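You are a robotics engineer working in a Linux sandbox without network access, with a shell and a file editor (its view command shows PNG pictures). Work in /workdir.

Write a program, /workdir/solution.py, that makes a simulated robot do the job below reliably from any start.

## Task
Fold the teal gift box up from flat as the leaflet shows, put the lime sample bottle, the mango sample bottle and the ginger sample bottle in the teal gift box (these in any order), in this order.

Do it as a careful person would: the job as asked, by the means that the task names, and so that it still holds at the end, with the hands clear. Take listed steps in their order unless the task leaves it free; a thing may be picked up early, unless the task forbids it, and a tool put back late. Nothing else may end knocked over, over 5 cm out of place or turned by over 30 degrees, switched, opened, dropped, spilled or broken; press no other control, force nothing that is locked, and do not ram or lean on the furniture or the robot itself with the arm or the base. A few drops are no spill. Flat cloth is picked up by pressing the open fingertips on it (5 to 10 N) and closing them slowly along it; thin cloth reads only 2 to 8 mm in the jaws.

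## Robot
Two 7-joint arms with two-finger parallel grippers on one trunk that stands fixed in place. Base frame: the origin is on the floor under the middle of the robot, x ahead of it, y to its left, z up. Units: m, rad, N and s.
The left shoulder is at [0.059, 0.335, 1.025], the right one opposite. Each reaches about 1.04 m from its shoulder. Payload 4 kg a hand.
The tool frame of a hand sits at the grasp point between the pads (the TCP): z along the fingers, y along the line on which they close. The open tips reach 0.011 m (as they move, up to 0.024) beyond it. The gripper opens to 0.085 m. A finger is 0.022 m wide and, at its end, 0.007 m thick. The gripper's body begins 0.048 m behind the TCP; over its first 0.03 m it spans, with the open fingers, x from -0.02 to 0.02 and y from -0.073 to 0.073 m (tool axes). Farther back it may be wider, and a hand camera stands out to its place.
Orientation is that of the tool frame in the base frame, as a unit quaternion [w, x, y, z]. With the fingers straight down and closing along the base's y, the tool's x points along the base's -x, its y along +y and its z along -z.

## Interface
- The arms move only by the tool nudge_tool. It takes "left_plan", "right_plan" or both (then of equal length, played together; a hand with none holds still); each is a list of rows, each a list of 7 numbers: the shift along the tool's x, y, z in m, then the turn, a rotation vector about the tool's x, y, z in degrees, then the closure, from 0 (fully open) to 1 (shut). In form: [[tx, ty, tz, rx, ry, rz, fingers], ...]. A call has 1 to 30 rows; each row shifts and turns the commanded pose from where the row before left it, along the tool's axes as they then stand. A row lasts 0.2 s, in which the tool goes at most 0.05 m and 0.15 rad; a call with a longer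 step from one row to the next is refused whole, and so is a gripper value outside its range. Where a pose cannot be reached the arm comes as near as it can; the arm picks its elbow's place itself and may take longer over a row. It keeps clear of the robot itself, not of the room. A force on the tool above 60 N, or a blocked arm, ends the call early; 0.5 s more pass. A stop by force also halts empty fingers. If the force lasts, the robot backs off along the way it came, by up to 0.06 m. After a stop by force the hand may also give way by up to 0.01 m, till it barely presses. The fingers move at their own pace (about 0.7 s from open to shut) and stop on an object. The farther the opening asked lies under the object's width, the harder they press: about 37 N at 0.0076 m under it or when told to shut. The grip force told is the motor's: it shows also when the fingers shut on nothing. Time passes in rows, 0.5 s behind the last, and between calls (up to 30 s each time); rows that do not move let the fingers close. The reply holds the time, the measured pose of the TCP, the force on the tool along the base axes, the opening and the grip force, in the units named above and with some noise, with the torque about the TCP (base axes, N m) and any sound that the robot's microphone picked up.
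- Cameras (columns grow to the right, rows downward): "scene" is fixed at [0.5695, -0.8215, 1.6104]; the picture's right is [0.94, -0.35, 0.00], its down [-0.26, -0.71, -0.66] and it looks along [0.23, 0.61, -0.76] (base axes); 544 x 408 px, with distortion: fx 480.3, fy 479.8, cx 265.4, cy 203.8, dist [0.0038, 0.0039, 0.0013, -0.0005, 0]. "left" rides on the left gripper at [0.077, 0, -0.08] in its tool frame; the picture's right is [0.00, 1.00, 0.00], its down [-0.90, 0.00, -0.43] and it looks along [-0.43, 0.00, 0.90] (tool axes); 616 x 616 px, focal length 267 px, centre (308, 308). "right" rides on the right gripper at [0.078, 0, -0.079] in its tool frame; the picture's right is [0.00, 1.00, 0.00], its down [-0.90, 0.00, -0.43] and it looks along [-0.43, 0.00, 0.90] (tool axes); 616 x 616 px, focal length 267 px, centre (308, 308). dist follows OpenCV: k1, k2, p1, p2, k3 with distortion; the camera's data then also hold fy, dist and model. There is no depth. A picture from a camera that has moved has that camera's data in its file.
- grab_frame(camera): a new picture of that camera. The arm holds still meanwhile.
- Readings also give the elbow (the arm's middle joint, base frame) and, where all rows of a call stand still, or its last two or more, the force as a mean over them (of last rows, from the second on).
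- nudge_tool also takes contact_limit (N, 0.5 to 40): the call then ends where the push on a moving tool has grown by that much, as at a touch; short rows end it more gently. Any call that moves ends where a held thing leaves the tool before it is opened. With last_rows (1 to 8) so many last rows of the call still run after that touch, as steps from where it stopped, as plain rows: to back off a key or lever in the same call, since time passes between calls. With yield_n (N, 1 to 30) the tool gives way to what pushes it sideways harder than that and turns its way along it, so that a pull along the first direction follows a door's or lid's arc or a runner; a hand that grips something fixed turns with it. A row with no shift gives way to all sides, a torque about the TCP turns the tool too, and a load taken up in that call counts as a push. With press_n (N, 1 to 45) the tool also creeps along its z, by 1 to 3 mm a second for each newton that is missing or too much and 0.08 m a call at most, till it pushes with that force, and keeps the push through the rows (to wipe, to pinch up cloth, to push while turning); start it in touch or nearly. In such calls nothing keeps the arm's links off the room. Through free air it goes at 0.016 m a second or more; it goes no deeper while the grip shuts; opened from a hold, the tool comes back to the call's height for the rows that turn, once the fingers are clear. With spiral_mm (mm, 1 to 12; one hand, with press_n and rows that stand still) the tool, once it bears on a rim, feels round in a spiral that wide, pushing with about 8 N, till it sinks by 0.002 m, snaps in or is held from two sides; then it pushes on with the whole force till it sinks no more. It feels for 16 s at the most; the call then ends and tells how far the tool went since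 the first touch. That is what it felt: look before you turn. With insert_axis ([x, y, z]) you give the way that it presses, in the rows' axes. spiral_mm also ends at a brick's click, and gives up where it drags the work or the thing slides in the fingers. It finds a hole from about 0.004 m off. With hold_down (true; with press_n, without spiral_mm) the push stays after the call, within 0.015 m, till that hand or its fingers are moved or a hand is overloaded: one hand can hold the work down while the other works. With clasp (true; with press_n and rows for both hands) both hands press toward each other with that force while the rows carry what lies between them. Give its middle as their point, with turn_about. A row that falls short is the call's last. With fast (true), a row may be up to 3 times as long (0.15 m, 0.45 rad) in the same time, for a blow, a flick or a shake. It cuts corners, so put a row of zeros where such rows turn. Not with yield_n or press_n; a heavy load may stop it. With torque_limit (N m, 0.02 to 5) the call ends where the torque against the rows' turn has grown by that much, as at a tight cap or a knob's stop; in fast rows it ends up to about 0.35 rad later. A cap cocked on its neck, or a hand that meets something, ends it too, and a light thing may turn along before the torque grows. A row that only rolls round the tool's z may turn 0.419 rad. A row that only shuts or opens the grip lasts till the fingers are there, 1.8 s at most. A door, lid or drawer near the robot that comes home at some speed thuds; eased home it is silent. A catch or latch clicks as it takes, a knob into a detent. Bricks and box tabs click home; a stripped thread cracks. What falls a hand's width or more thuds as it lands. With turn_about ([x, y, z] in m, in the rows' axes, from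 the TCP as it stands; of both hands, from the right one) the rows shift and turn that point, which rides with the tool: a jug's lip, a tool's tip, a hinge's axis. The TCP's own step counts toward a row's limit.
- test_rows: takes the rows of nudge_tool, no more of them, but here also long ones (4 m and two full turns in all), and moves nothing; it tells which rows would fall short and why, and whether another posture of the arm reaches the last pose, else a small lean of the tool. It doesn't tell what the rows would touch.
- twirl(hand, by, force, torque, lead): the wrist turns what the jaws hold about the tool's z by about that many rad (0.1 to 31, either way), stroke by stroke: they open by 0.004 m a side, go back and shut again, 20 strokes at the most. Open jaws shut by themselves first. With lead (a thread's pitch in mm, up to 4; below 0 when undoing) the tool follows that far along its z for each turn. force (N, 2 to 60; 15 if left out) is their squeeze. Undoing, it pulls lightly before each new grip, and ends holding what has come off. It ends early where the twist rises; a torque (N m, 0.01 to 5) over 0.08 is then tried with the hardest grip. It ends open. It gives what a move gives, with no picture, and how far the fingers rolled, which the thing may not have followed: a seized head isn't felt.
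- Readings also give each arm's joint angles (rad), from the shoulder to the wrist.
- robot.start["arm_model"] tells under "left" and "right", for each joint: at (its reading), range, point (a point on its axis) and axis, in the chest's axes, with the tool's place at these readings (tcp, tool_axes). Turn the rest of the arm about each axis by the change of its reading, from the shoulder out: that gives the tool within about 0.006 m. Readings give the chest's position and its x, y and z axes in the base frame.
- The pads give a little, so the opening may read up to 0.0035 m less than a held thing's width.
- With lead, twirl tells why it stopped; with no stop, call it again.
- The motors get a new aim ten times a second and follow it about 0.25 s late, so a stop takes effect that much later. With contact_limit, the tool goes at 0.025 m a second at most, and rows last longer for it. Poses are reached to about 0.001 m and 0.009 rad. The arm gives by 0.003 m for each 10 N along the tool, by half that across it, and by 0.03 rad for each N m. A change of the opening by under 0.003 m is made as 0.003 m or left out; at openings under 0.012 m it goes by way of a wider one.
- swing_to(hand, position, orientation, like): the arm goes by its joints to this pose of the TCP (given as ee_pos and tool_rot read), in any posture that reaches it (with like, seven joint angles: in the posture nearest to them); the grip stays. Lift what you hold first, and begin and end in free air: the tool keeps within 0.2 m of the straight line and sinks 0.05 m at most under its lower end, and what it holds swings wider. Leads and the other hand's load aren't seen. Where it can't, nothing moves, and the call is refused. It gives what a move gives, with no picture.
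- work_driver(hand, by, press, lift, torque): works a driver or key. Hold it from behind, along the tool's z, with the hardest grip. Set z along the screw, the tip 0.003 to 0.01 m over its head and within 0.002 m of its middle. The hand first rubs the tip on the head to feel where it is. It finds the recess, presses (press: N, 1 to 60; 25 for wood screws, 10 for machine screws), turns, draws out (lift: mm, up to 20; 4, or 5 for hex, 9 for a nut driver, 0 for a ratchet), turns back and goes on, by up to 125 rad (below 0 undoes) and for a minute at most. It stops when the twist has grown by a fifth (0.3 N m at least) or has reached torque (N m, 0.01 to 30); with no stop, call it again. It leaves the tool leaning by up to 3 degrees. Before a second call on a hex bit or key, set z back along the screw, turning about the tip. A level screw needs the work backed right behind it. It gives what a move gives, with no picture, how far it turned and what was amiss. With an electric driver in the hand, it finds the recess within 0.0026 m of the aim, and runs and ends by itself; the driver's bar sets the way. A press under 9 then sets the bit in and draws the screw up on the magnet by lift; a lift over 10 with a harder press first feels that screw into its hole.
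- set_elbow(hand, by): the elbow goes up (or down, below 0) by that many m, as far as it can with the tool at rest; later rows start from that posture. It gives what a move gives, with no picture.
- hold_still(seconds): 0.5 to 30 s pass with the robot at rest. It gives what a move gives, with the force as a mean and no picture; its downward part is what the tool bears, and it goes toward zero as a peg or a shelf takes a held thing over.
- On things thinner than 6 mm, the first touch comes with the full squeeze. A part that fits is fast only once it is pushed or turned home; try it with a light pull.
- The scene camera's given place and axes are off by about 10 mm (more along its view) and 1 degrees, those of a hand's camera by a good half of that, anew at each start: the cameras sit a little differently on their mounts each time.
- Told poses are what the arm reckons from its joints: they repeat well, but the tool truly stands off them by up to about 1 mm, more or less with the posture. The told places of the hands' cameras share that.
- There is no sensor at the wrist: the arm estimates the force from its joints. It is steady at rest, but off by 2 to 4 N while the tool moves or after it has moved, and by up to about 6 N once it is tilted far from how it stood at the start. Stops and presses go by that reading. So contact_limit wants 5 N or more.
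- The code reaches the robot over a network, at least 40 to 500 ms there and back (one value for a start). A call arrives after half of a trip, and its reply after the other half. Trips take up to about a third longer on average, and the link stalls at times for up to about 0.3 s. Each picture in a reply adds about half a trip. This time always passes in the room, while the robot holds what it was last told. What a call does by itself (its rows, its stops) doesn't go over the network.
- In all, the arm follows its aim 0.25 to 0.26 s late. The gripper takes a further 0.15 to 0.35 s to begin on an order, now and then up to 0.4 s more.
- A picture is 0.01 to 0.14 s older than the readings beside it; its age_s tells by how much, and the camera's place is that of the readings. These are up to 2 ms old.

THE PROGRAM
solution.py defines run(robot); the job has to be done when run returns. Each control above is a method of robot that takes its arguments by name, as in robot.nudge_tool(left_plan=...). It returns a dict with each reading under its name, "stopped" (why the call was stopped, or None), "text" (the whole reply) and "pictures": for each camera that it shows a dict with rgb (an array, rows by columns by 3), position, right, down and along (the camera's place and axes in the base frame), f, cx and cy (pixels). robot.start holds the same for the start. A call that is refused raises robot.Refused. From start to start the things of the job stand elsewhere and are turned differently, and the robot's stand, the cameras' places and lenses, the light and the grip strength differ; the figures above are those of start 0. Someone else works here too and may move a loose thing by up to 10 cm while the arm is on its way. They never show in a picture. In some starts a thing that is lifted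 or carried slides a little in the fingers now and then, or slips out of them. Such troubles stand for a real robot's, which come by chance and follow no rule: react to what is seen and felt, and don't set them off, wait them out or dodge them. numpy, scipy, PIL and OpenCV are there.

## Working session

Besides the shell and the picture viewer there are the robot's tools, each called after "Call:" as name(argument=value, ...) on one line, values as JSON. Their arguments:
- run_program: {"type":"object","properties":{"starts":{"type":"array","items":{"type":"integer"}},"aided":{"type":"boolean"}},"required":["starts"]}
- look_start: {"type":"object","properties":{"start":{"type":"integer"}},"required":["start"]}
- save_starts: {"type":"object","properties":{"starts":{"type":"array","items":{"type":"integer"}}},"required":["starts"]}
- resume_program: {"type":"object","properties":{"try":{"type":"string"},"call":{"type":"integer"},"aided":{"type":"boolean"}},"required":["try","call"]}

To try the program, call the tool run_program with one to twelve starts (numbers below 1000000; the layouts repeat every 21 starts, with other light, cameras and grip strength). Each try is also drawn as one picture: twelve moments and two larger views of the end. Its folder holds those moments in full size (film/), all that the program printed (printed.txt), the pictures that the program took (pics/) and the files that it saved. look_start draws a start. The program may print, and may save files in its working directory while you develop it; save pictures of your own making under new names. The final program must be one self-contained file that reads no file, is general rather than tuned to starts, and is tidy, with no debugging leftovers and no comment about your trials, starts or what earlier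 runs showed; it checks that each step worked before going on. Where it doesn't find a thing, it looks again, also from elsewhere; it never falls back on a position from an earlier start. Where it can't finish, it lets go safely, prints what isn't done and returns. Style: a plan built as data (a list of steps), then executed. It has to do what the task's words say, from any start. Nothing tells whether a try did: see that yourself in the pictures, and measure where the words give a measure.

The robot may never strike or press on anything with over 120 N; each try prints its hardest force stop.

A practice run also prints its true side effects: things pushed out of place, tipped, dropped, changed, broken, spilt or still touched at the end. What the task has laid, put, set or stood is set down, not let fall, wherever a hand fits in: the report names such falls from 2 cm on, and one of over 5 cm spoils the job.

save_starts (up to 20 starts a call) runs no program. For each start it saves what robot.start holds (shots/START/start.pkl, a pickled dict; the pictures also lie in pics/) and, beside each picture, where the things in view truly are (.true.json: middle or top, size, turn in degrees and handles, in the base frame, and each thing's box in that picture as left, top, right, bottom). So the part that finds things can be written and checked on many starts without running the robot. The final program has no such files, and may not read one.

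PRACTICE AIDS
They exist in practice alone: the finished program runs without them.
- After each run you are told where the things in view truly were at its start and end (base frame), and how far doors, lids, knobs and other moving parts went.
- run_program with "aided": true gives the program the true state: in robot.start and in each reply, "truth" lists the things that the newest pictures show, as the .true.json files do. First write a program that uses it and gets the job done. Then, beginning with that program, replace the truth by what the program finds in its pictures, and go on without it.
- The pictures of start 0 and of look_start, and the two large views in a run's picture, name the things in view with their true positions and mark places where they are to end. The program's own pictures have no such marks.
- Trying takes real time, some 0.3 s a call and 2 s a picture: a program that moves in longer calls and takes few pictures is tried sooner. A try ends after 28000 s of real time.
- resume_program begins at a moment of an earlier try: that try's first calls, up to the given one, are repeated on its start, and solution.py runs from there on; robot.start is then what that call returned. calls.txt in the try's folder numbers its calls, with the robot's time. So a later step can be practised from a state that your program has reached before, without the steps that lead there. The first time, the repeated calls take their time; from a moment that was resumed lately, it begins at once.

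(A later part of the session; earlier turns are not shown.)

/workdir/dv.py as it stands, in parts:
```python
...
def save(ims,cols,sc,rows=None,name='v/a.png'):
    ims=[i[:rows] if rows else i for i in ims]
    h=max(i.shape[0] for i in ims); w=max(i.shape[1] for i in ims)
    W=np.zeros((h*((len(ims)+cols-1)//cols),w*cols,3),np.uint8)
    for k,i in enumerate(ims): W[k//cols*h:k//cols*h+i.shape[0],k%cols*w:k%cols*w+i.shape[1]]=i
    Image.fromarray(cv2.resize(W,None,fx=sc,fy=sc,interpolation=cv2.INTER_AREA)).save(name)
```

View /workdir/v/a.png

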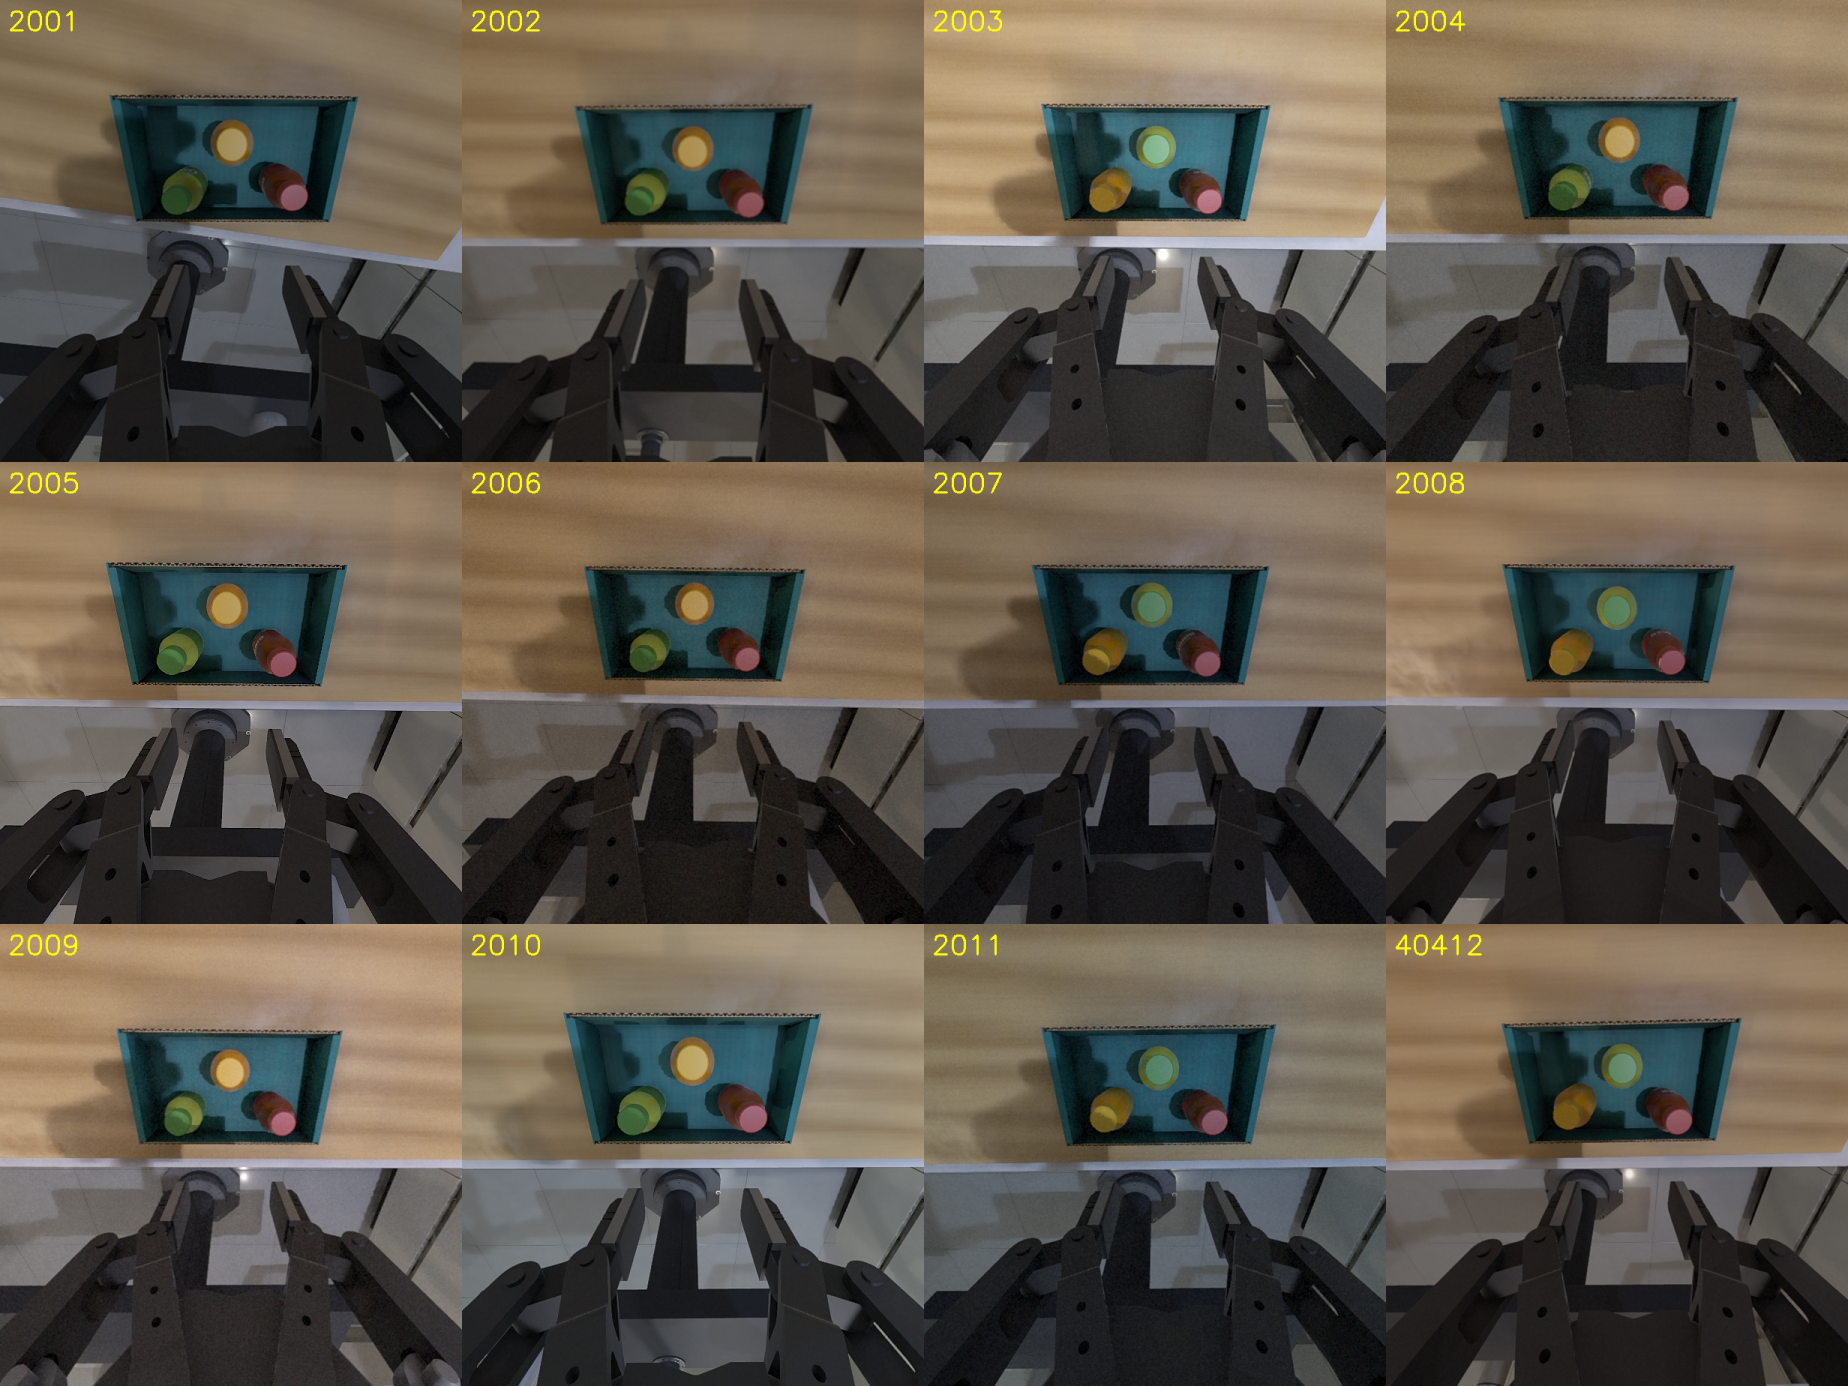

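View /workdir/runs/042_start2001/film.png

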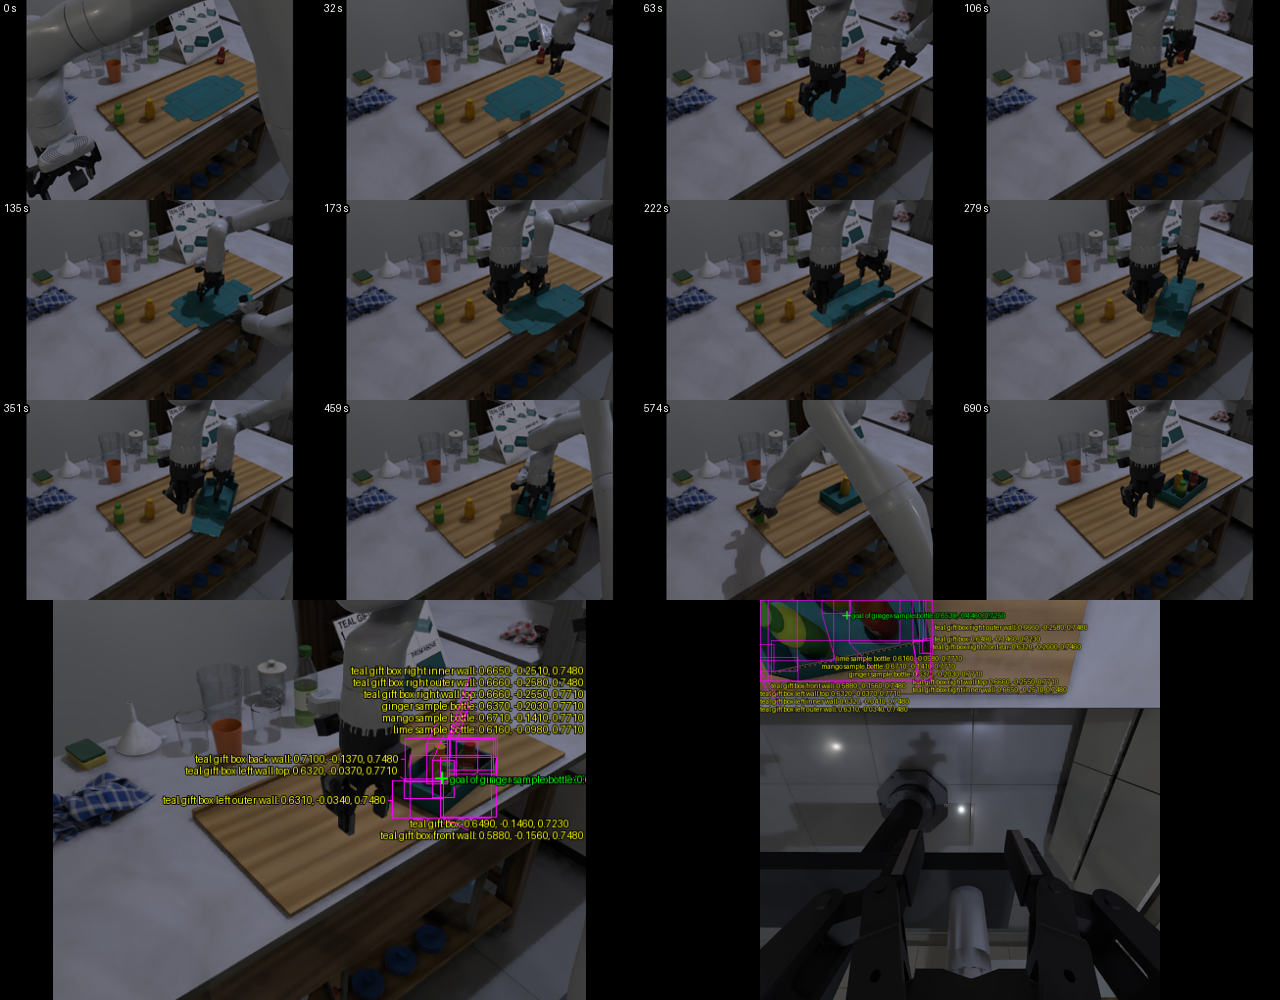

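```bash
cd /workdir; wc -l runs/042_start2001/calls.txt; tail -90 runs/042_start2001/calls.txt | cut -c1-220; ls runs/042_start2001/pics | grep png | tail -40
```

```text
286 runs/042_start2001/calls.txt
197 473.0 s nudge_tool
198 474.2 s nudge_tool
199 477.5 s swing_to
200 478.7 s swing_to
201 478.8 s grab_frame
202 484.2 s swing_to
203 485.3 s nudge_tool
204 485.4 s grab_frame
205 488.0 s nudge_tool
206 489.4 s nudge_tool
207 491.6 s nudge_tool
208 492.9 s nudge_tool
209 494.5 s nudge_tool
210 499.9 s swing_to
211 500.0 s grab_frame
212 502.9 s swing_to
213 508.1 s swing_to
214 508.2 s grab_frame
215 515.2 s swing_to
216 515.3 s grab_frame
217 519.8 s swing_to
218 521.2 s nudge_tool
219 521.2 s grab_frame
220 525.1 s nudge_tool
221 527.2 s nudge_tool
222 531.8 s nudge_tool
223 535.7 s nudge_tool
224 538.2 s nudge_tool
225 539.4 s nudge_tool
226 541.1 s nudge_tool
227 544.4 s swing_to
228 547.3 s swing_to
229 547.4 s grab_frame
230 550.2 s swing_to
231 554.4 s swing_to
232 554.5 s grab_frame
233 561.8 s swing_to
234 561.9 s grab_frame
235 566.7 s swing_to
236 568.1 s nudge_tool
237 568.2 s grab_frame
238 572.0 s nudge_tool
239 574.2 s nudge_tool
240 580.4 s nudge_tool
241 581.5 s nudge_tool
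242 582.9 s nudge_tool
243 585.5 s nudge_tool
244 589.9 s nudge_tool
245 591.3 s nudge_tool
246 593.2 s nudge_tool
247 596.2 s swing_to
248 599.0 s swing_to
249 599.0 s grab_frame
250 600.5 s swing_to
251 600.6 s grab_frame
252 603.0 s swing_to
253 607.7 s swing_to
254 607.8 s grab_frame
255 614.6 s swing_to
256 614.7 s grab_frame
257 619.6 s swing_to
258 621.0 s nudge_tool
259 621.0 s grab_frame
260 624.9 s nudge_tool
261 627.0 s nudge_tool
262 631.5 s nudge_tool
263 635.3 s nudge_tool
264 637.9 s nudge_tool
265 639.1 s nudge_tool
266 640.9 s nudge_tool
267 644.7 s swing_to
268 647.1 s swing_to
269 647.1 s grab_frame
270 650.9 s swing_to
271 651.0 s grab_frame
272 657.3 s swing_to
273 657.4 s grab_frame
274 662.0 s swing_to
275 663.3 s nudge_tool
276 663.4 s grab_frame
277 667.2 s nudge_tool
278 669.5 s nudge_tool
279 674.1 s nudge_tool
280 677.9 s nudge_tool
281 680.5 s nudge_tool
282 681.6 s nudge_tool
283 683.4 s nudge_tool
284 687.5 s swing_to
285 687.6 s grab_frame
286 690.1 s swing_to
056_right.png
059_right.png
075_right.png
079_right.png
089_right.png
092_right.png
106_right.png
110_right.png
119_right.png
122_right.png
139_right.png
142_right.png
151_right.png
154_right.png
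170_right.png
173_right.png
200_right.png
204_right.png
212_right.png
216_right.png
239_right.png
243_right.png
250_right.png
253_left.png
256_left.png
259_left.png
270_right.png
273_left.png
275_left.png
278_left.png
291_right.png
293_right.png
297_left.png
299_left.png
302_left.png
313_right.png
315_right.png
317_right.png
320_right.png
330_right.png
```

```bash
cd /workdir; cat src/e_job.py
```

```text
# ---------------------------------------------------------------- the job

# Distances of the box's middle from the board's front edge.
WALL_STATION, END_STATION, PIVOT, RESTING = 0.072, 0.060, 0.022, 0.11
# The room that the folding takes, as discs (x, y, radius) about its place on that edge.
SWEPT_DISCS = [(PIVOT, 0.0, 0.224), (0.072, 0.165, 0.075), (0.072, -0.16, 0.07), (0.145, -0.147, 0.075)]
HOLDING_FORCE, DRAGGING_FORCE = 30, 11

# Where to look for the blank, and the views of it (distance, lean, roll) that calibrate each camera.
SEARCH_SPOTS = [vec(0.68, -0.1, 0.72), vec(0.68, 0.25, 0.72), vec(0.62, -0.3, 0.72)]
CALIBRATION_VIEWS = {"left": [(0.34, 25, 90), (0.34, 25, 270), (0.31, 35, 180)],
                     "right": [(0.32, 15, 90), (0.32, 15, 270), (0.30, 30, 180), (0.28, 0, 180)]}

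# The left hand's ways at a box end. ROLL_OVER holds the flap's bend, the hand's lean and the finger's
# distance from the rim; the others hold the arguments of Job.at_end.
UNDER_FLAP = [(135, 100, 20), (135, 30, 58), (125, -20, 58), (88, -20, 58)]
ROLL_OVER = [(0, 30, 0.035), (15, 30, 0.035), (30, 30, 0.034), (45, 30, 0.033),
             (60, 28, 0.031), (75, 26, 0.029), (90, 24, 0.027)]
TUCK_IN = [(-31, 40, 20, 36), (-31, 30, 15, 36), (-32, 20, 8, 36), (-33, 12, 3, 36),
           (-33, 7, 0, 36), (-26, 7, 0, 29), (-20, 7, 0, 24)]

# In the box's frame: places for bottles inside it, by preference, and beside it, to stand one up.
SLOTS = [[(0.027, 0.0)], [(-0.02, -0.053), (-0.02, 0.053)],
         [(0.0, -0.068), (0.0, 0.068), (0.027, -0.053), (0.027, 0.053), (-0.02, 0.0), (0.0, 0.0)]]
SPARE_SPOTS = [(0.01, -0.22), (0.01, 0.22), (0.14, -0.1), (0.14, 0.0), (0.14, 0.1), (0.1, -0.22), (0.1, 0.22)]
# The hand's lean and roll in a bottle's own axes.
STANDING_GRIPS = [(25, 180), (35, 180), (45, 180)]
LYING_GRIPS = [(35, 0), (45, 0), (55, 0), (55, 180), (65, 180), (75, 180), (90, 180), (120, 180), (145, 180)]
CARRY_HEIGHTS = (0.012, 0.069, 0.115)
TAKING_OPENINGS, RELEASE_OPENING = (0.078, 0.058), 0.054

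Transfer = namedtuple("Transfer", "arm grip opening start end")


class Job:
    """What is known of the box and the bottles, and the actions that change them."""

    def __init__(self, robot):
        self.arms = self.left, self.right = Arm(robot, "left"), Arm(robot, "right")
        self.box = self.bench = self.doubted = None
        self.clicks, self.pinches = {-1: 0, 1: 0}, {-1: 0, 1: 0}
        self.bottles, self.stowed, self.retakes = {}, set(), dict.fromkeys(BOTTLE_COLOURS, 0)

    # ------------------------------------------------------------ looking

    def partner(self, arm):
        return self.right if arm is self.left else self.left

    def sight_blank(self):
        self.right.park()
        for spot in SEARCH_SPOTS:
            blank = find_blank(self.left.view(spot, 0.42, lean=35))
            if blank:
                return blank
        raise Trouble("the blank is not in sight")

    def survey(self):
        """Calibrate both cameras on the blank, find board and bottles, and choose where to fold."""
        blank, levels = self.sight_blank(), []
        for arm in (self.left, self.right):
            self.partner(arm).park()
            pictures = [arm.view(blank.centre, *view) for view in CALIBRATION_VIEWS[arm.hand]]
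            blank, mount, errors = calibrate(pictures, blank)
            if len(errors) < 400 or np.mean(np.abs(errors) < 1) < 0.85:
                raise Trouble("the views of the blank disagree")
            arm.mount, arm.gains = mount, colour_gains(pictures, blank)
            levels.append(blank.centre[2])
        self.box = Box(vec(*blank.centre[:2], np.mean(levels)), wrap(blank.yaw, 180), {})
        self.bench = next(filter(None, (find_board_edge(picture, self.box) for picture in pictures[::-1])), None)
        if not self.bench:
            raise Trouble("the board's edge is not in sight")
        self.search_bottles(list(BOTTLE_COLOURS))
        self.bench = self.roomiest_bench()

    def measure_blank(self):
        if self.surveyed():
            self.look(self.box)

    def surveyed(self):
        return self.bench is not None and len(self.bottles) == len(BOTTLE_COLOURS)

    def roomiest_bench(self):
        """The place along the edge where the work stays farthest from the bottles."""
        def merit(bench):
            gap = min(clearance(bench.at(x, y)[None], self.bottle_posts()) - radius for x, y, radius in SWEPT_DISCS)
            awkward = max(0.0, abs(bench.centre[1] + 0.13) - 0.08)
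            return min(gap, 0.035) - 0.1 * np.linalg.norm(bench.centre - self.bench.centre) - 0.5 * awkward
        return max((self.bench._replace(centre=self.bench.at(0, y)) for y in np.linspace(-0.15, 0.15, 61)), key=merit)

    def look(self, *guesses):
        """Measure the box from above, given the ways in which it may lie and be folded by now."""
        self.left.park()
        target, distance = guesses[0].centre, 0.28
        for enough in (0.93, 0.93, 0.92, 0.9, 0.87, 0.85):
            picture = self.right.view(target, distance, heading=wrap(guesses[0].yaw, 180))
            box, fit = find_box(picture, guesses, self.bottles.values())
            if fit > enough and np.linalg.norm(box.centre - target) < 0.03:
                self.box = box
                self.follow_bottles(picture)
                return picture
            target, distance = (box.centre, 0.29) if fit > 0.85 else ((target + box.centre) / 2, 0.36)
        raise Trouble("the box does not look as it should")

    def follow_bottles(self, picture):
        """Note any bottle that has been put elsewhere, and keep the work clear of it."""
        for name in set(self.bottles) - self.stowed:
            known = self.bottles[name]
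            seen, fit = find_bottle([picture], name, self.box, lambda seen: seen.is_near(known, 0.13))
            if fit > 0.75 and not seen.is_near(known, 0.025) and self.on_board(seen):
                self.bottles[name] = seen
                self.bench = self.roomiest_bench()

    def confirm(self, thing, in_place):
        """Break off if a last look before the touch misses the thing; it is then measured anew."""
        self.doubted = None if in_place or self.doubted == thing else thing
        if self.doubted:
            raise Trouble(f"the {thing} is no longer where it was")

    def confirm_box(self):
        self.confirm("box", close_fit(self.right.picture(), self.box, self.bottles.values()) > 0.88)

    def on_board(self, bottle):
        x, y = self.bench.local(bottle.centre)
        return -0.02 < x < 0.36 and abs(y) < 0.6

    def spot_bottles(self, arm, target, distance, names, swerve):
        """Look at the target from two sides; returns the bottles seen about it and how well they fit."""
        def plausible(bottle):
            return self.on_board(bottle) and np.linalg.norm(bottle.centre - target) < 0.3

        self.partner(arm).park()
        toward = bearing(target - arm.shoulder)
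        pictures = [arm.view(target, distance, lean=38, heading=toward + turn) for turn in (-swerve, swerve)]
        return {name: find_bottle(pictures, name, self.box, plausible) for name in names}

    def search_bottles(self, names):
        best = dict.fromkeys(names, 0.55)
        for along, swerve in ((0.2, 22), (0.35, 35), (0.05, 35)):
            for arm in (self.left, self.right):
                target = self.bench.at(0.19, arm.side * along)
                for name, (bottle, fit) in self.spot_bottles(arm, target, 0.35, names, swerve).items():
                    if fit > best[name]:
                        self.bottles[name], best[name] = bottle, fit
                if min(best.values()) > 0.75:
                    return
            if min(best.values()) > 0.55:
                return
        raise Trouble("not in sight: " + ", ".join(name for name in names if best[name] <= 0.55))

    # ------------------------------------------------------------ moving and holding the box

    def press_down(self, x, y, opening, force):
        """Set the right hand's open fingers on the box's floor."""
        arm = self.right
        pose = tips_at(self.box.at(x, y, CARD + 0.005), attitude(wrap(self.box.yaw, 180)), opening)
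        arm.swing(shifted(pose, UP * 0.1))
        arm.move(shifted(pose, UP * 0.06))
        self.confirm_box()
        arm.move(pose, contact_limit=8)
        arm.move(*[pose] * 5, press_n=force)
        if abs(arm.measured().p[2] + 0.005 - pose.p[2]) > 0.0045:
            raise Trouble("the hand did not land on the box's floor")

    def hold(self, x, y, opening):
        """Hold the box down, without pushing it sideways."""
        arm = self.right
        self.press_down(x, y, opening, HOLDING_FORCE)
        eased = shifted(arm.aim, arm.force() * vec(1, 1, 0) * 0.0004)
        arm.move(eased, eased, eased, step=0.002, press_n=HOLDING_FORCE, hold_down=True)

    def move_box(self, depth, turn):
        goal = self.bench.at(depth)
        by = wrap(self.bench.yaw + turn - self.box.yaw)
        walls = [side for side in (-1, 1) if self.wall_stands(side)]
        if walls:
            self.carry_box(min(walls, key=lambda side: side * self.box.X @ self.bench.X), goal, by)
        else:
            self.drag_blank(goal, by)

    def measure_place(self, depth, turn):
        self.look(self.box)

    def box_is_at(self, depth, turn):
        x, y = self.bench.local(self.box.centre)
        return abs(x - depth) < 0.004 and abs(y) < 0.012 and abs(wrap(self.box.yaw - self.bench.yaw - turn)) < 2.5

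    def follow_hand(self, before):
        """Note that the box and its contents have gone along with the right hand since that pose.

        The box's outline looks the same after a half turn, so only the hand can tell which end is which.
        """
        after = self.right.measured()
        turn = bearing((after.R @ before.R.T)[:, 0])

        def moved(thing):
            centre = after.p + rot("z", turn) @ (thing.centre - before.p)
            return thing._replace(centre=vec(*centre[:2], thing.centre[2]), yaw=thing.yaw + turn)

        self.bottles = {name: moved(bottle) if self.box.contains(bottle) else bottle
                        for name, bottle in self.bottles.items()}
        self.box = moved(self.box)

    def drag_blank(self, goal, by):
        arm = self.right
        self.press_down(-0.02 * np.sign(self.box.X @ self.bench.X), 0.0, FULL_OPENING, DRAGGING_FORCE)
        before = arm.measured()
        target, R = goal + rot("z", by) @ (before.p - self.box.centre), rot("z", by) @ arm.aim.R
        for _ in range(4):
            short = (target - arm.measured().p) * vec(1, 1, 0)
            arm.trace(*[Pose(arm.aim.p + short, R, FULL_OPENING)] * 3, step=0.005, press_n=DRAGGING_FORCE)
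            if np.linalg.norm((target - arm.measured().p)[:2]) < 0.0015:
                break
        self.follow_hand(before)
        arm.rise(0.1)

    def carry_box(self, side, goal, by):
        """Pinch a standing long wall and slide the box along; wide turns are made at the board's edge."""
        arm, box = self.right, self.box
        toward = bearing(goal - arm.shoulder)
        heading = toward - by / 2 + wrap(box.yaw + 90 + by / 2 - toward, 180)

        def pinch(centre, turn, height, opening=0.0):
            point = centre + rot("z", turn) @ box.X * side * HALF_WIDTH + UP * height
            return tips_at(point, attitude(heading + turn), opening)

        arm.swing(pinch(box.centre, 0, 0.12))
        arm.move(*[pinch(box.centre, 0, 0.07, 0.04)] * 2)
        self.confirm_box()
        arm.move(pinch(box.centre, 0, 0.02, 0.04), contact_limit=8)
        arm.grip(0.0)
        if not 0.001 < arm.opening() < 0.006:
            raise Trouble("the wall is not between the fingers")
        if abs(by) > 45:
            pivot = self.bench.at(PIVOT)
            route = [pinch(pivot, turn, 0.021) for turn in np.linspace(0, by, 27)]
        else:
            route = [pinch(box.centre + (goal - box.centre) * k, by * k, 0.021) for k in np.linspace(0, 1, 7)]
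        before = arm.measured()
        arm.attempt(*route, pinch(goal, by, 0.02), step=0.015)
        self.follow_hand(before)
        arm.grip(0.04)
        arm.rise(0.1)

    # ------------------------------------------------------------ folding

    def fold_wall(self, side):
        """Lift the overhanging long wall and lay it right over, so that it springs back upright.

        The last part goes slowly, since there the wall's ears come to bear on the end flaps.
        """
        arm, name = self.left, ("wall", side, 0)
        self.hold(-side * 0.025, 0.0, FULL_OPENING)
        flat = self.box.unfolded(name)
        heading = bearing(-flat.out) - 28
        R = attitude(heading, 58)

        def push(angle):
            wall = flat.folded(angle)
            radius = np.interp(angle, (0, 90, 120, 180), (0.045, 0.032, 0.036, 0.043))
            lead = np.interp(angle, (0, 90, 120, 150, 195), (0, 0.007, 0.006, 0, -0.005))
            return tips_against(wall.at(radius, 0, -CARD / 2) - flat.out * lead, -wall.normal, R)

        under = push(-10)
        clear = Pose(under.p + flat.out * 0.06 + UP * 0.15, attitude(heading, 15), 0.0)
        arm.swing(clear)
        arm.move(shifted(under, flat.out * 0.05 + UP * 0.03), shifted(under, flat.out * 0.04), under)
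        arm.move(*map(push, range(0, 121, 10)), step=0.015)
        arm.move(*map(push, np.linspace(123, 192, 24)))
        arm.move(*map(push, range(170, 59, -15)), shifted(push(60), flat.out * 0.05 + UP * 0.01), clear)
        self.right.rise(0.1)

    def measure_wall(self, side):
        self.look(*[self.box.with_folds({("wall", side, 0): angle, ("ear", side, -1): ears, ("ear", side, 1): ears})
                    for angle, ears in ((91, -42), (78, -28), (60, 0), (35, 0), (0, 0), (105, -45))])

    def wall_stands(self, side):
        return 76 < self.box.folds.get(("wall", side, 0), 0) < 105

    def end_attitude(self, end, lean):
        """The left hand over a box end, leaning outward, its +y finger toward the box."""
        return attitude(bearing(-end * self.box.Y), lean, 270)

    def hold_for_end(self, end):
        self.hold(0.0, -end * 0.036, 0.066)

    def fold_ears(self, end):
        """Sweep each ear inward and far over, so that it springs back across the end."""
        arm, R = self.left, self.end_attitude(end, 20)
        box = self.box.with_folds({("wall", -1, 0): 90, ("wall", 1, 0): 90})
        self.hold_for_end(end)
        for count, side in enumerate(side for side in (-end, end) if not self.ear_is_in(side, end)):
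            flat = box.unfolded(("ear", side, end))

            def push(angle):
                ear = flat.folded(angle)
                return tips_against(ear.at(0.036, 0.0165, -CARD / 2), -ear.normal, R)

            if count == 0:
                arm.swing(shifted(push(-70), UP * 0.15))
            arm.move(shifted(push(-70), UP * 0.05), *map(push, np.linspace(-70, 175, 14)))
            arm.move(*map(push, (150, 120, 90, 60)), shifted(push(60), UP * 0.05))
< truncated lines 304-309 >
...keys(ears, 90)), self.box)
        self.box = self.box.with_folds({ear: ear_angle(picture, self.box, ear) or 0.0 for ear in ears})

    def ear_is_in(self, side, end):
        return 72 < self.box.folds.get(("ear", side, end), 0) < 108

    def ears_are_in(self, end):
        return self.ear_is_in(-1, end) and self.ear_is_in(1, end)

    def squaring_route(self, end):
        """Poses that push leaning long walls upright, so that their ears lie low enough for the rim."""
        R, route = self.end_attitude(end, 20), []
        for side in (end, -end):
            if self.box.folds["wall", side, 0] < 89 and not self.end_is_shut(-end):
                wall = self.box.unfolded(("wall", side, 0)).folded(93)
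                on = tips_against(wall.at(0.032, end * 0.085, -CARD / 2), -wall.normal, R)
                beside = shifted(on, -wall.normal * 0.018)
                route += [shifted(beside, UP * 0.06), beside, on, on, on, beside, shifted(beside, UP * 0.06)]
        return route

    def at_end(self, end, out, up, lean, opening=0.0, across=0.0):
        """The pose with the inner fingertip so many millimetres out from and above the end's crease."""
        point = self.box.unfolded(("outer", 0, end)).at(out / 1000, across / 1000, up / 1000)
        return tips_at(point, self.end_attitude(end, lean), opening / 1000, y=opening / 2000)

    def roll_flap(self, end):
        """Lift the flat flap from below, then bend it over the ears with the inner finger."""
        arm, flat = self.left, self.box.unfolded(("outer", 0, end))

        def lift(angle, lean, radius=0.088):
            flap = flat.folded(angle)
            return tips_against(flap.at(radius, 0, -CARD / 2), -flap.normal, self.end_attitude(end, lean))

        def roll(angle, lean, radius):
            flap = flat._replace(origin=flat.at(-RIM_WIDTH * angle / 90, 0, WALL_HEIGHT)).folded(90 + angle)
            return tips_against(flap.at(radius, 0, -CARD / 2), -flap.normal, self.end_attitude(end, lean), 0.036)

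        arm.move(*[self.at_end(end, *row) for row in UNDER_FLAP])
        arm.move(*[lift(angle, np.interp(angle, (30, 80), (58, 35))) for angle in range(0, 81, 10)],
                 lift(90, 30, 0.083), step=0.015)
        arm.trace(*[roll(*ROLL_OVER[0])] * 3)
        arm.trace(*[roll(*row) for row in ROLL_OVER[1:]], step=0.005)

    def prop_flap(self, end):
        """Raise a flap that has sprung half open with the outer finger, the inner one passing over it."""
        arm, flat = self.left, self.box.unfolded(("outer", 0, end))

        def prop(angle, lean, opening):
            point = flat.folded(angle).at(0.028, 0, -CARD)
            return tips_at(point, self.end_attitude(end, lean), opening, y=-opening / 2)

        arm.move(self.at_end(end, 70, 130, 58, 80), shifted(prop(25, 58, 0.08), flat.out * 0.06), prop(25, 58, 0.08))
        arm.trace(*[prop(angle, 58, 0.08) for angle in range(30, 91, 15)], step=0.008)
        arm.trace(*[prop(90, 58 - 38 * k, 0.08 - 0.044 * k) for k in np.linspace(0, 1, 12)], step=0.005)

    def lock_end(self, end):
        """Pinch the inner wall against the outer one, then press the rim so that the tabs click home."""
        arm, across = self.left, (0, 30, -30)[self.pinches[end] % 3]
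        pinch = self.at_end(end, -7, 7, 0, 9.5, across)
        arm.trace(pinch._replace(opening=0.0))
        arm.grip(0.0)
        tucked = 0.007 < arm.opening() < 0.013
        arm.trace(*[shifted(pinch, -UP * 0.003, 0.0)] * 2)
        arm.trace(shifted(pinch, -UP * 0.003, 0.035))
        arm.trace(shifted(pinch, UP * 0.065, 0.035))
        if tucked:
            on_rim = self.at_end(end, -5.4, 52.5, 0, 0, across)
            arm.move(*[shifted(on_rim, UP * 0.02)] * 5, on_rim)
            arm.move(*[on_rim] * 10, press_n=25)
            self.pinches[end] += 1

    def close_end(self, end):
        arm, route = self.left, self.squaring_route(end)
        self.hold_for_end(end)
        arm.swing(shifted(route[0], UP * 0.06) if route else self.at_end(end, 135, 150, 20))
        arm.move(*route, step=0.02)
        arm.clicks = 0
        if self.end_is_shut(end):
            arm.move(*[self.at_end(end, -22, up, 0, 40) for up in (120, 70, 70)])
            arm.move(self.at_end(end, -22, 7, 0, 40), contact_limit=8)
        else:
            (self.roll_flap if self.box.folds.get(("outer", 0, end), 0) < 20 else self.prop_flap)(end)
            arm.trace(*[self.at_end(end, *row) for row in TUCK_IN], step=0.003)
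        self.lock_end(end)
        arm.rise(0.12)
        self.right.rise(0.1)
        self.clicks[end] += arm.clicks

    def measure_end(self, end):
        self.look(*[self.box.with_folds(dict(zip([(part, 0, end) for part in END_SHAPES], angles)))
                    for angles in ((90, 90, 90), (68, 60, 70), (50, 40, 55), (25, 20, 15), (0, 0, 0))])
        if not self.end_is_shut(end):
            self.clicks[end] = self.pinches[end] = 0

    def end_is_shut(self, end):
        return self.box.folds.get(("outer", 0, end), 0) > 80

    def end_is_locked(self, end):
        return self.end_is_shut(end) and (self.clicks[end] >= 2 or self.pinches[end] >= 3)

    # ------------------------------------------------------------ bottles

    def bottle_posts(self, without=None):
        return [post for name, bottle in self.bottles.items() if name != without for post in bottle.posts()]

    def inspect(self, name):
        """Measure a bottle from close by, searching anew if it has gone; returns whether it is plain to see."""
        for swerve in (22, 38, 10):
            centre = self.bottles[name].centre
            arm = min(self.arms, key=lambda arm: np.linalg.norm(centre - arm.shoulder))
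            bottle, fit = self.spot_bottles(arm, centre, 0.25, [name], swerve)[name]
            if fit > 0.62 or fit > 0.35 and self.box.contains(bottle):
                self.bottles[name] = bottle
                if np.linalg.norm(bottle.centre - centre) < 0.06:
                    return fit > 0.62
            else:
                self.search_bottles([name])
        raise Trouble(f"the {name} bottle cannot be made out")

    def destinations(self, bottle):
        """Where the bottle may go next, with a cost: a lying one is first stood up beside the box."""
        if bottle.tilt:
            places = [(Bottle(self.box.at(*spot, BOTTLE_MIDDLE), 0.0, 0.0), 0) for spot in SPARE_SPOTS]
            places += [(Bottle(self.box.at(*spot, BOTTLE_RADIUS), yaw, 90.0), 10)
                       for spot in SPARE_SPOTS[:2] for yaw in (-120, 120)]
        else:
            places = [(Bottle(self.box.at(*spot, CARD + BOTTLE_MIDDLE), 0.0, 0.0), rank)
                      for rank, row in enumerate(SLOTS) for spot in row]
        return [(place, rank / 200 + np.linalg.norm(place.centre - bottle.centre) / 50) for place, rank in places]

    def rate(self, arm, grip, opening, places, posts, laden):
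        """The places, turned every way that the hand can reach with room to spare, by falling merit."""
        rated = []
        for place, cost in places:
            yaw = place.yaw if place.tilt else bearing(place.centre - arm.shoulder)
            for turn in range(-30, 31, 10) if place.tilt else range(-120, 121, 10):
                bottle = place._replace(yaw=yaw + turn)
                pose = bottle.hand(grip, opening)
                if arm.reaches(pose) and arm.reaches(shifted(pose, UP * 0.12)):
                    hand = hand_points(pose)
                    gap = clearance(hand, posts)
                    if laden:
                        gap = min(gap, clearance(bottle.faces(None)[0], posts))
                    if gap > 0 and hand[:, 2].min() > self.box.centre[2] + 0.002:
                        askew = abs(turn) / (2000 if place.tilt else 25000)
                        rated.append((min(gap, opening / 5) - cost - askew, bottle))
        return sorted(rated, key=lambda rating: -rating[0])

    def plan_transfer(self, name):
        """The roomiest way for a hand to take the bottle to its next place; None if there is none."""
        bottle, posts, ways = self.bottles[name], np.array(self.bottle_posts(name) + self.box.posts()), []
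        for arm, (lean, roll) in product(self.arms, LYING_GRIPS if bottle.tilt else STANDING_GRIPS):
            grip = attitude(0, lean, roll)
            cost = abs(lean - 35) / 10000 + np.linalg.norm(bottle.centre - arm.shoulder) / 50
            takings = [(*rating, opening) for opening in TAKING_OPENINGS
                       for rating in self.rate(arm, grip, opening, [(bottle, cost)], posts, False)]
            if takings:
                taking, start, opening = max(takings, key=lambda rating: rating[0])
                for leaving, end in self.rate(arm, grip, RELEASE_OPENING, self.destinations(bottle), posts, True):
                    if all(arm.reaches(shifted(start.toward(end, share).hand(grip), UP * 0.06))
                           for share in np.linspace(0, 1, 13)):
                        ways.append((taking + leaving, Transfer(arm, grip, opening, start, end)))
                        break
        return max(ways, key=lambda way: way[0], default=(0.0, None))[1]

    def carry_route(self, name, way):
        """The hand's poses as two legs: close over the board, then over whatever is in the way."""
        posts = self.bottle_posts(name) + self.box.posts()
        stations = [way.start.toward(way.end, share) for share in np.linspace(0, 1, 25)]

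        def height(bottle):
            load = np.concatenate([hand_points(bottle.hand(way.grip, 0.04)), *bottle.faces(None)])
            return next((up for up in CARRY_HEIGHTS if clearance(load + UP * up, posts) > 0.012
                         and load[:, 2].min() + up > self.box.centre[2] + 0.008), CARRY_HEIGHTS[-1])

        least = CARRY_HEIGHTS[1] if self.box.contains(way.start) else CARRY_HEIGHTS[0]
        heights = [max(height(bottle), least) for bottle in stations]
        climb = max(next((k - 2 for k, up in enumerate(heights) if up > CARRY_HEIGHTS[0]), 24), 0)
        return [[shifted(bottle.hand(way.grip), UP * up) for bottle in leg[:-1:3] + leg[-1:]]
                for leg, up in ((stations[:climb + 1], CARRY_HEIGHTS[0]), (stations[climb:], max(heights)))]

    def take_bottle(self, name, way):
        arm, grasp = way.arm, way.start.hand(way.grip, way.opening)
        self.partner(arm).park()
        arm.swing(shifted(grasp, UP * 0.13))
        arm.move(*[shifted(grasp, UP * 0.08)] * 3)
        _, fit = find_bottle([arm.picture()], name, self.box, lambda seen: seen.is_near(way.start, 0.009))
        self.confirm(f"{name} bottle", fit > 0.35)
        arm.move(grasp, contact_limit=7)
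        arm.grip(0.0)
        if not arm.holds_bottle():
            raise Trouble(f"the {name} bottle is not between the fingers")

    def set_down(self, arm, pose):
        """Lower the held bottle till it bears, as it should at the pose; returns whether it did so there.

        The slow second go also proves any touch that has ended the first.
        """
        for height, step in ((0.008, 0.004), (-0.008, 0.0015)):
            if arm.holds_bottle():
                arm.attempt(shifted(pose, UP * height), step=step, contact_limit=6)
        return arm.holds_bottle() and arm.aim.p[2] - pose.p[2] < 0.03

    def transfer(self, name, way):
        arm, (low, high) = way.arm, self.carry_route(name, way)
        self.take_bottle(name, way)
        stopped = arm.attempt(*low, *high, step=0.02)
        if not stopped and not self.set_down(arm, way.end.hand(way.grip)):
            stopped = "it found no footing"
            if arm.holds_bottle():
                arm.attempt(*high[::-1], step=0.02)
        if stopped:
            self.bottles[name] = way.start._replace(centre=vec(*arm.aim.p[:2], way.start.centre[2]))
            raise Trouble(f"the {name} bottle did not reach its place ({stopped})")
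        self.bottles[name] = way.end
        arm.grip(RELEASE_OPENING)
        arm.move(shifted(arm.aim, UP * 0.11), step=0.02)

    def make_room(self):
        """Slide the box, with what is in it, away from the bottles that are still outside."""
        posts = [post for bottle in self.bottles.values() if not self.box.contains(bottle) for post in bottle.posts()]
        walls = np.array([vec(*post[:2], self.box.centre[2]) for post in self.box.posts()])
        shifts = [x * self.bench.X + y * self.bench.Y for x in (-0.025, 0, 0.04) for y in (-0.05, 0, 0.05)]
        shifts = [shift for shift in shifts if 0.075 < self.bench.local(self.box.centre + shift)[0] < 0.2]
        shift = max(shifts, key=lambda shift: min(clearance(walls + shift, posts), 0.06) - np.linalg.norm(shift) / 20)
        self.carry_box(-np.sign(self.box.X @ self.bench.X), self.box.centre + shift, 0.0)

    def stow(self, count):
        """Stand a bottle in the box, the middle one first; one that has fallen in is set down anew."""
        loose = sorted(set(self.bottles) - self.stowed, key=lambda name: self.bottles[name].centre[1])
        name = next((name for name in loose if self.box.contains(self.bottles[name])), loose[len(loose) // 2])
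        for _ in range(3):
            plain = self.inspect(name)
            inside = self.box.contains(self.bottles[name])
            way = self.plan_transfer(name) if plain and not (inside and self.retakes[name] >= 2) else None
            if not way and not inside:
                self.make_room()
                return
            if way:
                self.retakes[name] += inside
                self.transfer(name, way)
            if self.box.contains(self.bottles[name]):
                self.stowed.add(name)
                return

    def measure_contents(self, count):
        picture = self.look(self.box)
        for name in sorted(self.stowed):
            bottle, fit = find_bottle([picture], name, self.box, self.box.contains)
            if fit < 0.45 or bottle.tilt != self.bottles[name].tilt:
                tilt = self.bottles[name].tilt
                self.inspect(name)
                if self.bottles[name].tilt > tilt or not self.box.contains(self.bottles[name]):
                    self.stowed.remove(name)
            else:
                self.bottles[name] = bottle

    def holds(self, count):
        return len(self.stowed) >= count

    # ------------------------------------------------------------ letting go

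    def let_go(self):
        """Set down any bottle, free both hands and lift them clear of the work."""
        for arm in self.arms if self.box else ():
            arm.resync()
            if arm.holds_bottle():
                arm.attempt(shifted(arm.aim, UP * (self.box.centre[2] + 0.02 - arm.aim.p[2])),
                            step=0.003, contact_limit=6)
            if arm.aim.p[2] < self.box.centre[2] + 0.13:
                arm.grip(min(arm.opening() + 0.016, FULL_OPENING))
                arm.rise(0.13)

    def stand_clear(self):
        for arm in self.arms:
            arm.park()
```

```bash
cd /workdir; python - <<'E'
import glob,os,numpy as np,cv2
from PIL import Image
d='runs/042_start2001/pics/'
ims=[]
for n in ['250_right','259_left','270_right','273_left','278_left','291_right','293_right','297_left','302_left','313_right','320_right','330_right']:
    im=np.array(Image.open(d+n+'.png').convert('RGB'))
    im=(255*(im/255.)**0.7).astype(np.uint8).copy()
    cv2.putText(im,n,(10,40),0,1.2,(255,255,0),2)
    ims.append(im)
h,w=ims[0].shape[:2]
W=np.zeros((h*3,w*4,3),np.uint8)
for k,i in enumerate(ims): W[k//4*h:k//4*h+h,k%4*w:k%4*w+w]=i
Image.fromarray(cv2.resize(W,None,fx=0.75,fy=0.75,interpolation=cv2.INTER_AREA)).save('v/a.png')
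E
cat src/f_plan.py
```

```text
# ---------------------------------------------------------------- the plan

Action = namedtuple("Action", "do measure is_done attempts")

# A station is the box's distance from the board's front edge and its turn against that edge.
Step = namedtuple("Step", "what action arguments station")

SURVEY = Action(Job.survey, Job.measure_blank, Job.surveyed, 3)
MOVE_BOX = Action(Job.move_box, Job.measure_place, Job.box_is_at, 6)
FOLD_WALL = Action(Job.fold_wall, Job.measure_wall, Job.wall_stands, 4)
FOLD_EARS = Action(Job.fold_ears, Job.measure_ears, Job.ears_are_in, 4)
CLOSE_END = Action(Job.close_end, Job.measure_end, Job.end_is_locked, 6)
STOW = Action(Job.stow, Job.measure_contents, Job.holds, 8)

PLAN = [
    Step("find the blank, the board's edge and the bottles", SURVEY, (), None),
    Step("fold up the first long wall", FOLD_WALL, (-1,), (WALL_STATION, 0)),
    Step("fold up the second long wall", FOLD_WALL, (1,), (WALL_STATION, 180)),
    Step("fold in the first two ears", FOLD_EARS, (1,), (END_STATION, 30)),
    Step("fold in the other two ears", FOLD_EARS, (-1,), (END_STATION, 210)),
    Step("roll the first end over its ears and lock it", CLOSE_END, (-1,), (END_STATION, 210)),
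    Step("roll the second end over its ears and lock it", CLOSE_END, (1,), (END_STATION, 30)),
    Step("set the box back on the board", MOVE_BOX, (RESTING, 0), None),
    Step("put the first bottle in the box", STOW, (1,), None),
    Step("put the second bottle in the box", STOW, (2,), None),
    Step("put the third bottle in the box", STOW, (3,), None),
]


def carry_out(job, step, refused):
    """Act and measure till the step's check holds; each attempt begins with the box at its station."""
    for _ in range(step.action.attempts):
        if step.action.is_done(job, *step.arguments):
            return
        if step.station:
            carry_out(job, Step("bring the box into place", MOVE_BOX, step.station, None), refused)
        try:
            step.action.do(job, *step.arguments)
        except (Trouble, refused) as trouble:
            print(f"{step.what}: {trouble}")
            job.let_go()
        step.action.measure(job, *step.arguments)
    if not step.action.is_done(job, *step.arguments):
        raise Trouble(f"no attempt to {step.what} succeeded")


def run(robot):
    """Work through the plan; whatever stops it, the hands end free and clear."""
    job, steps = Job(robot), list(PLAN)
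    try:
        while steps:
            carry_out(job, steps[0], robot.Refused)
            steps.pop(0)
        print("The box is folded and holds the three bottles.")
    except Exception as trouble:
        print(f"Stopped ({trouble}). Not done: " + "; ".join(step.what for step in steps))
    try:
        job.let_go()
        job.stand_clear()
    except (Trouble, robot.Refused) as trouble:
        print(f"The arms could not be parked: {trouble}")
```

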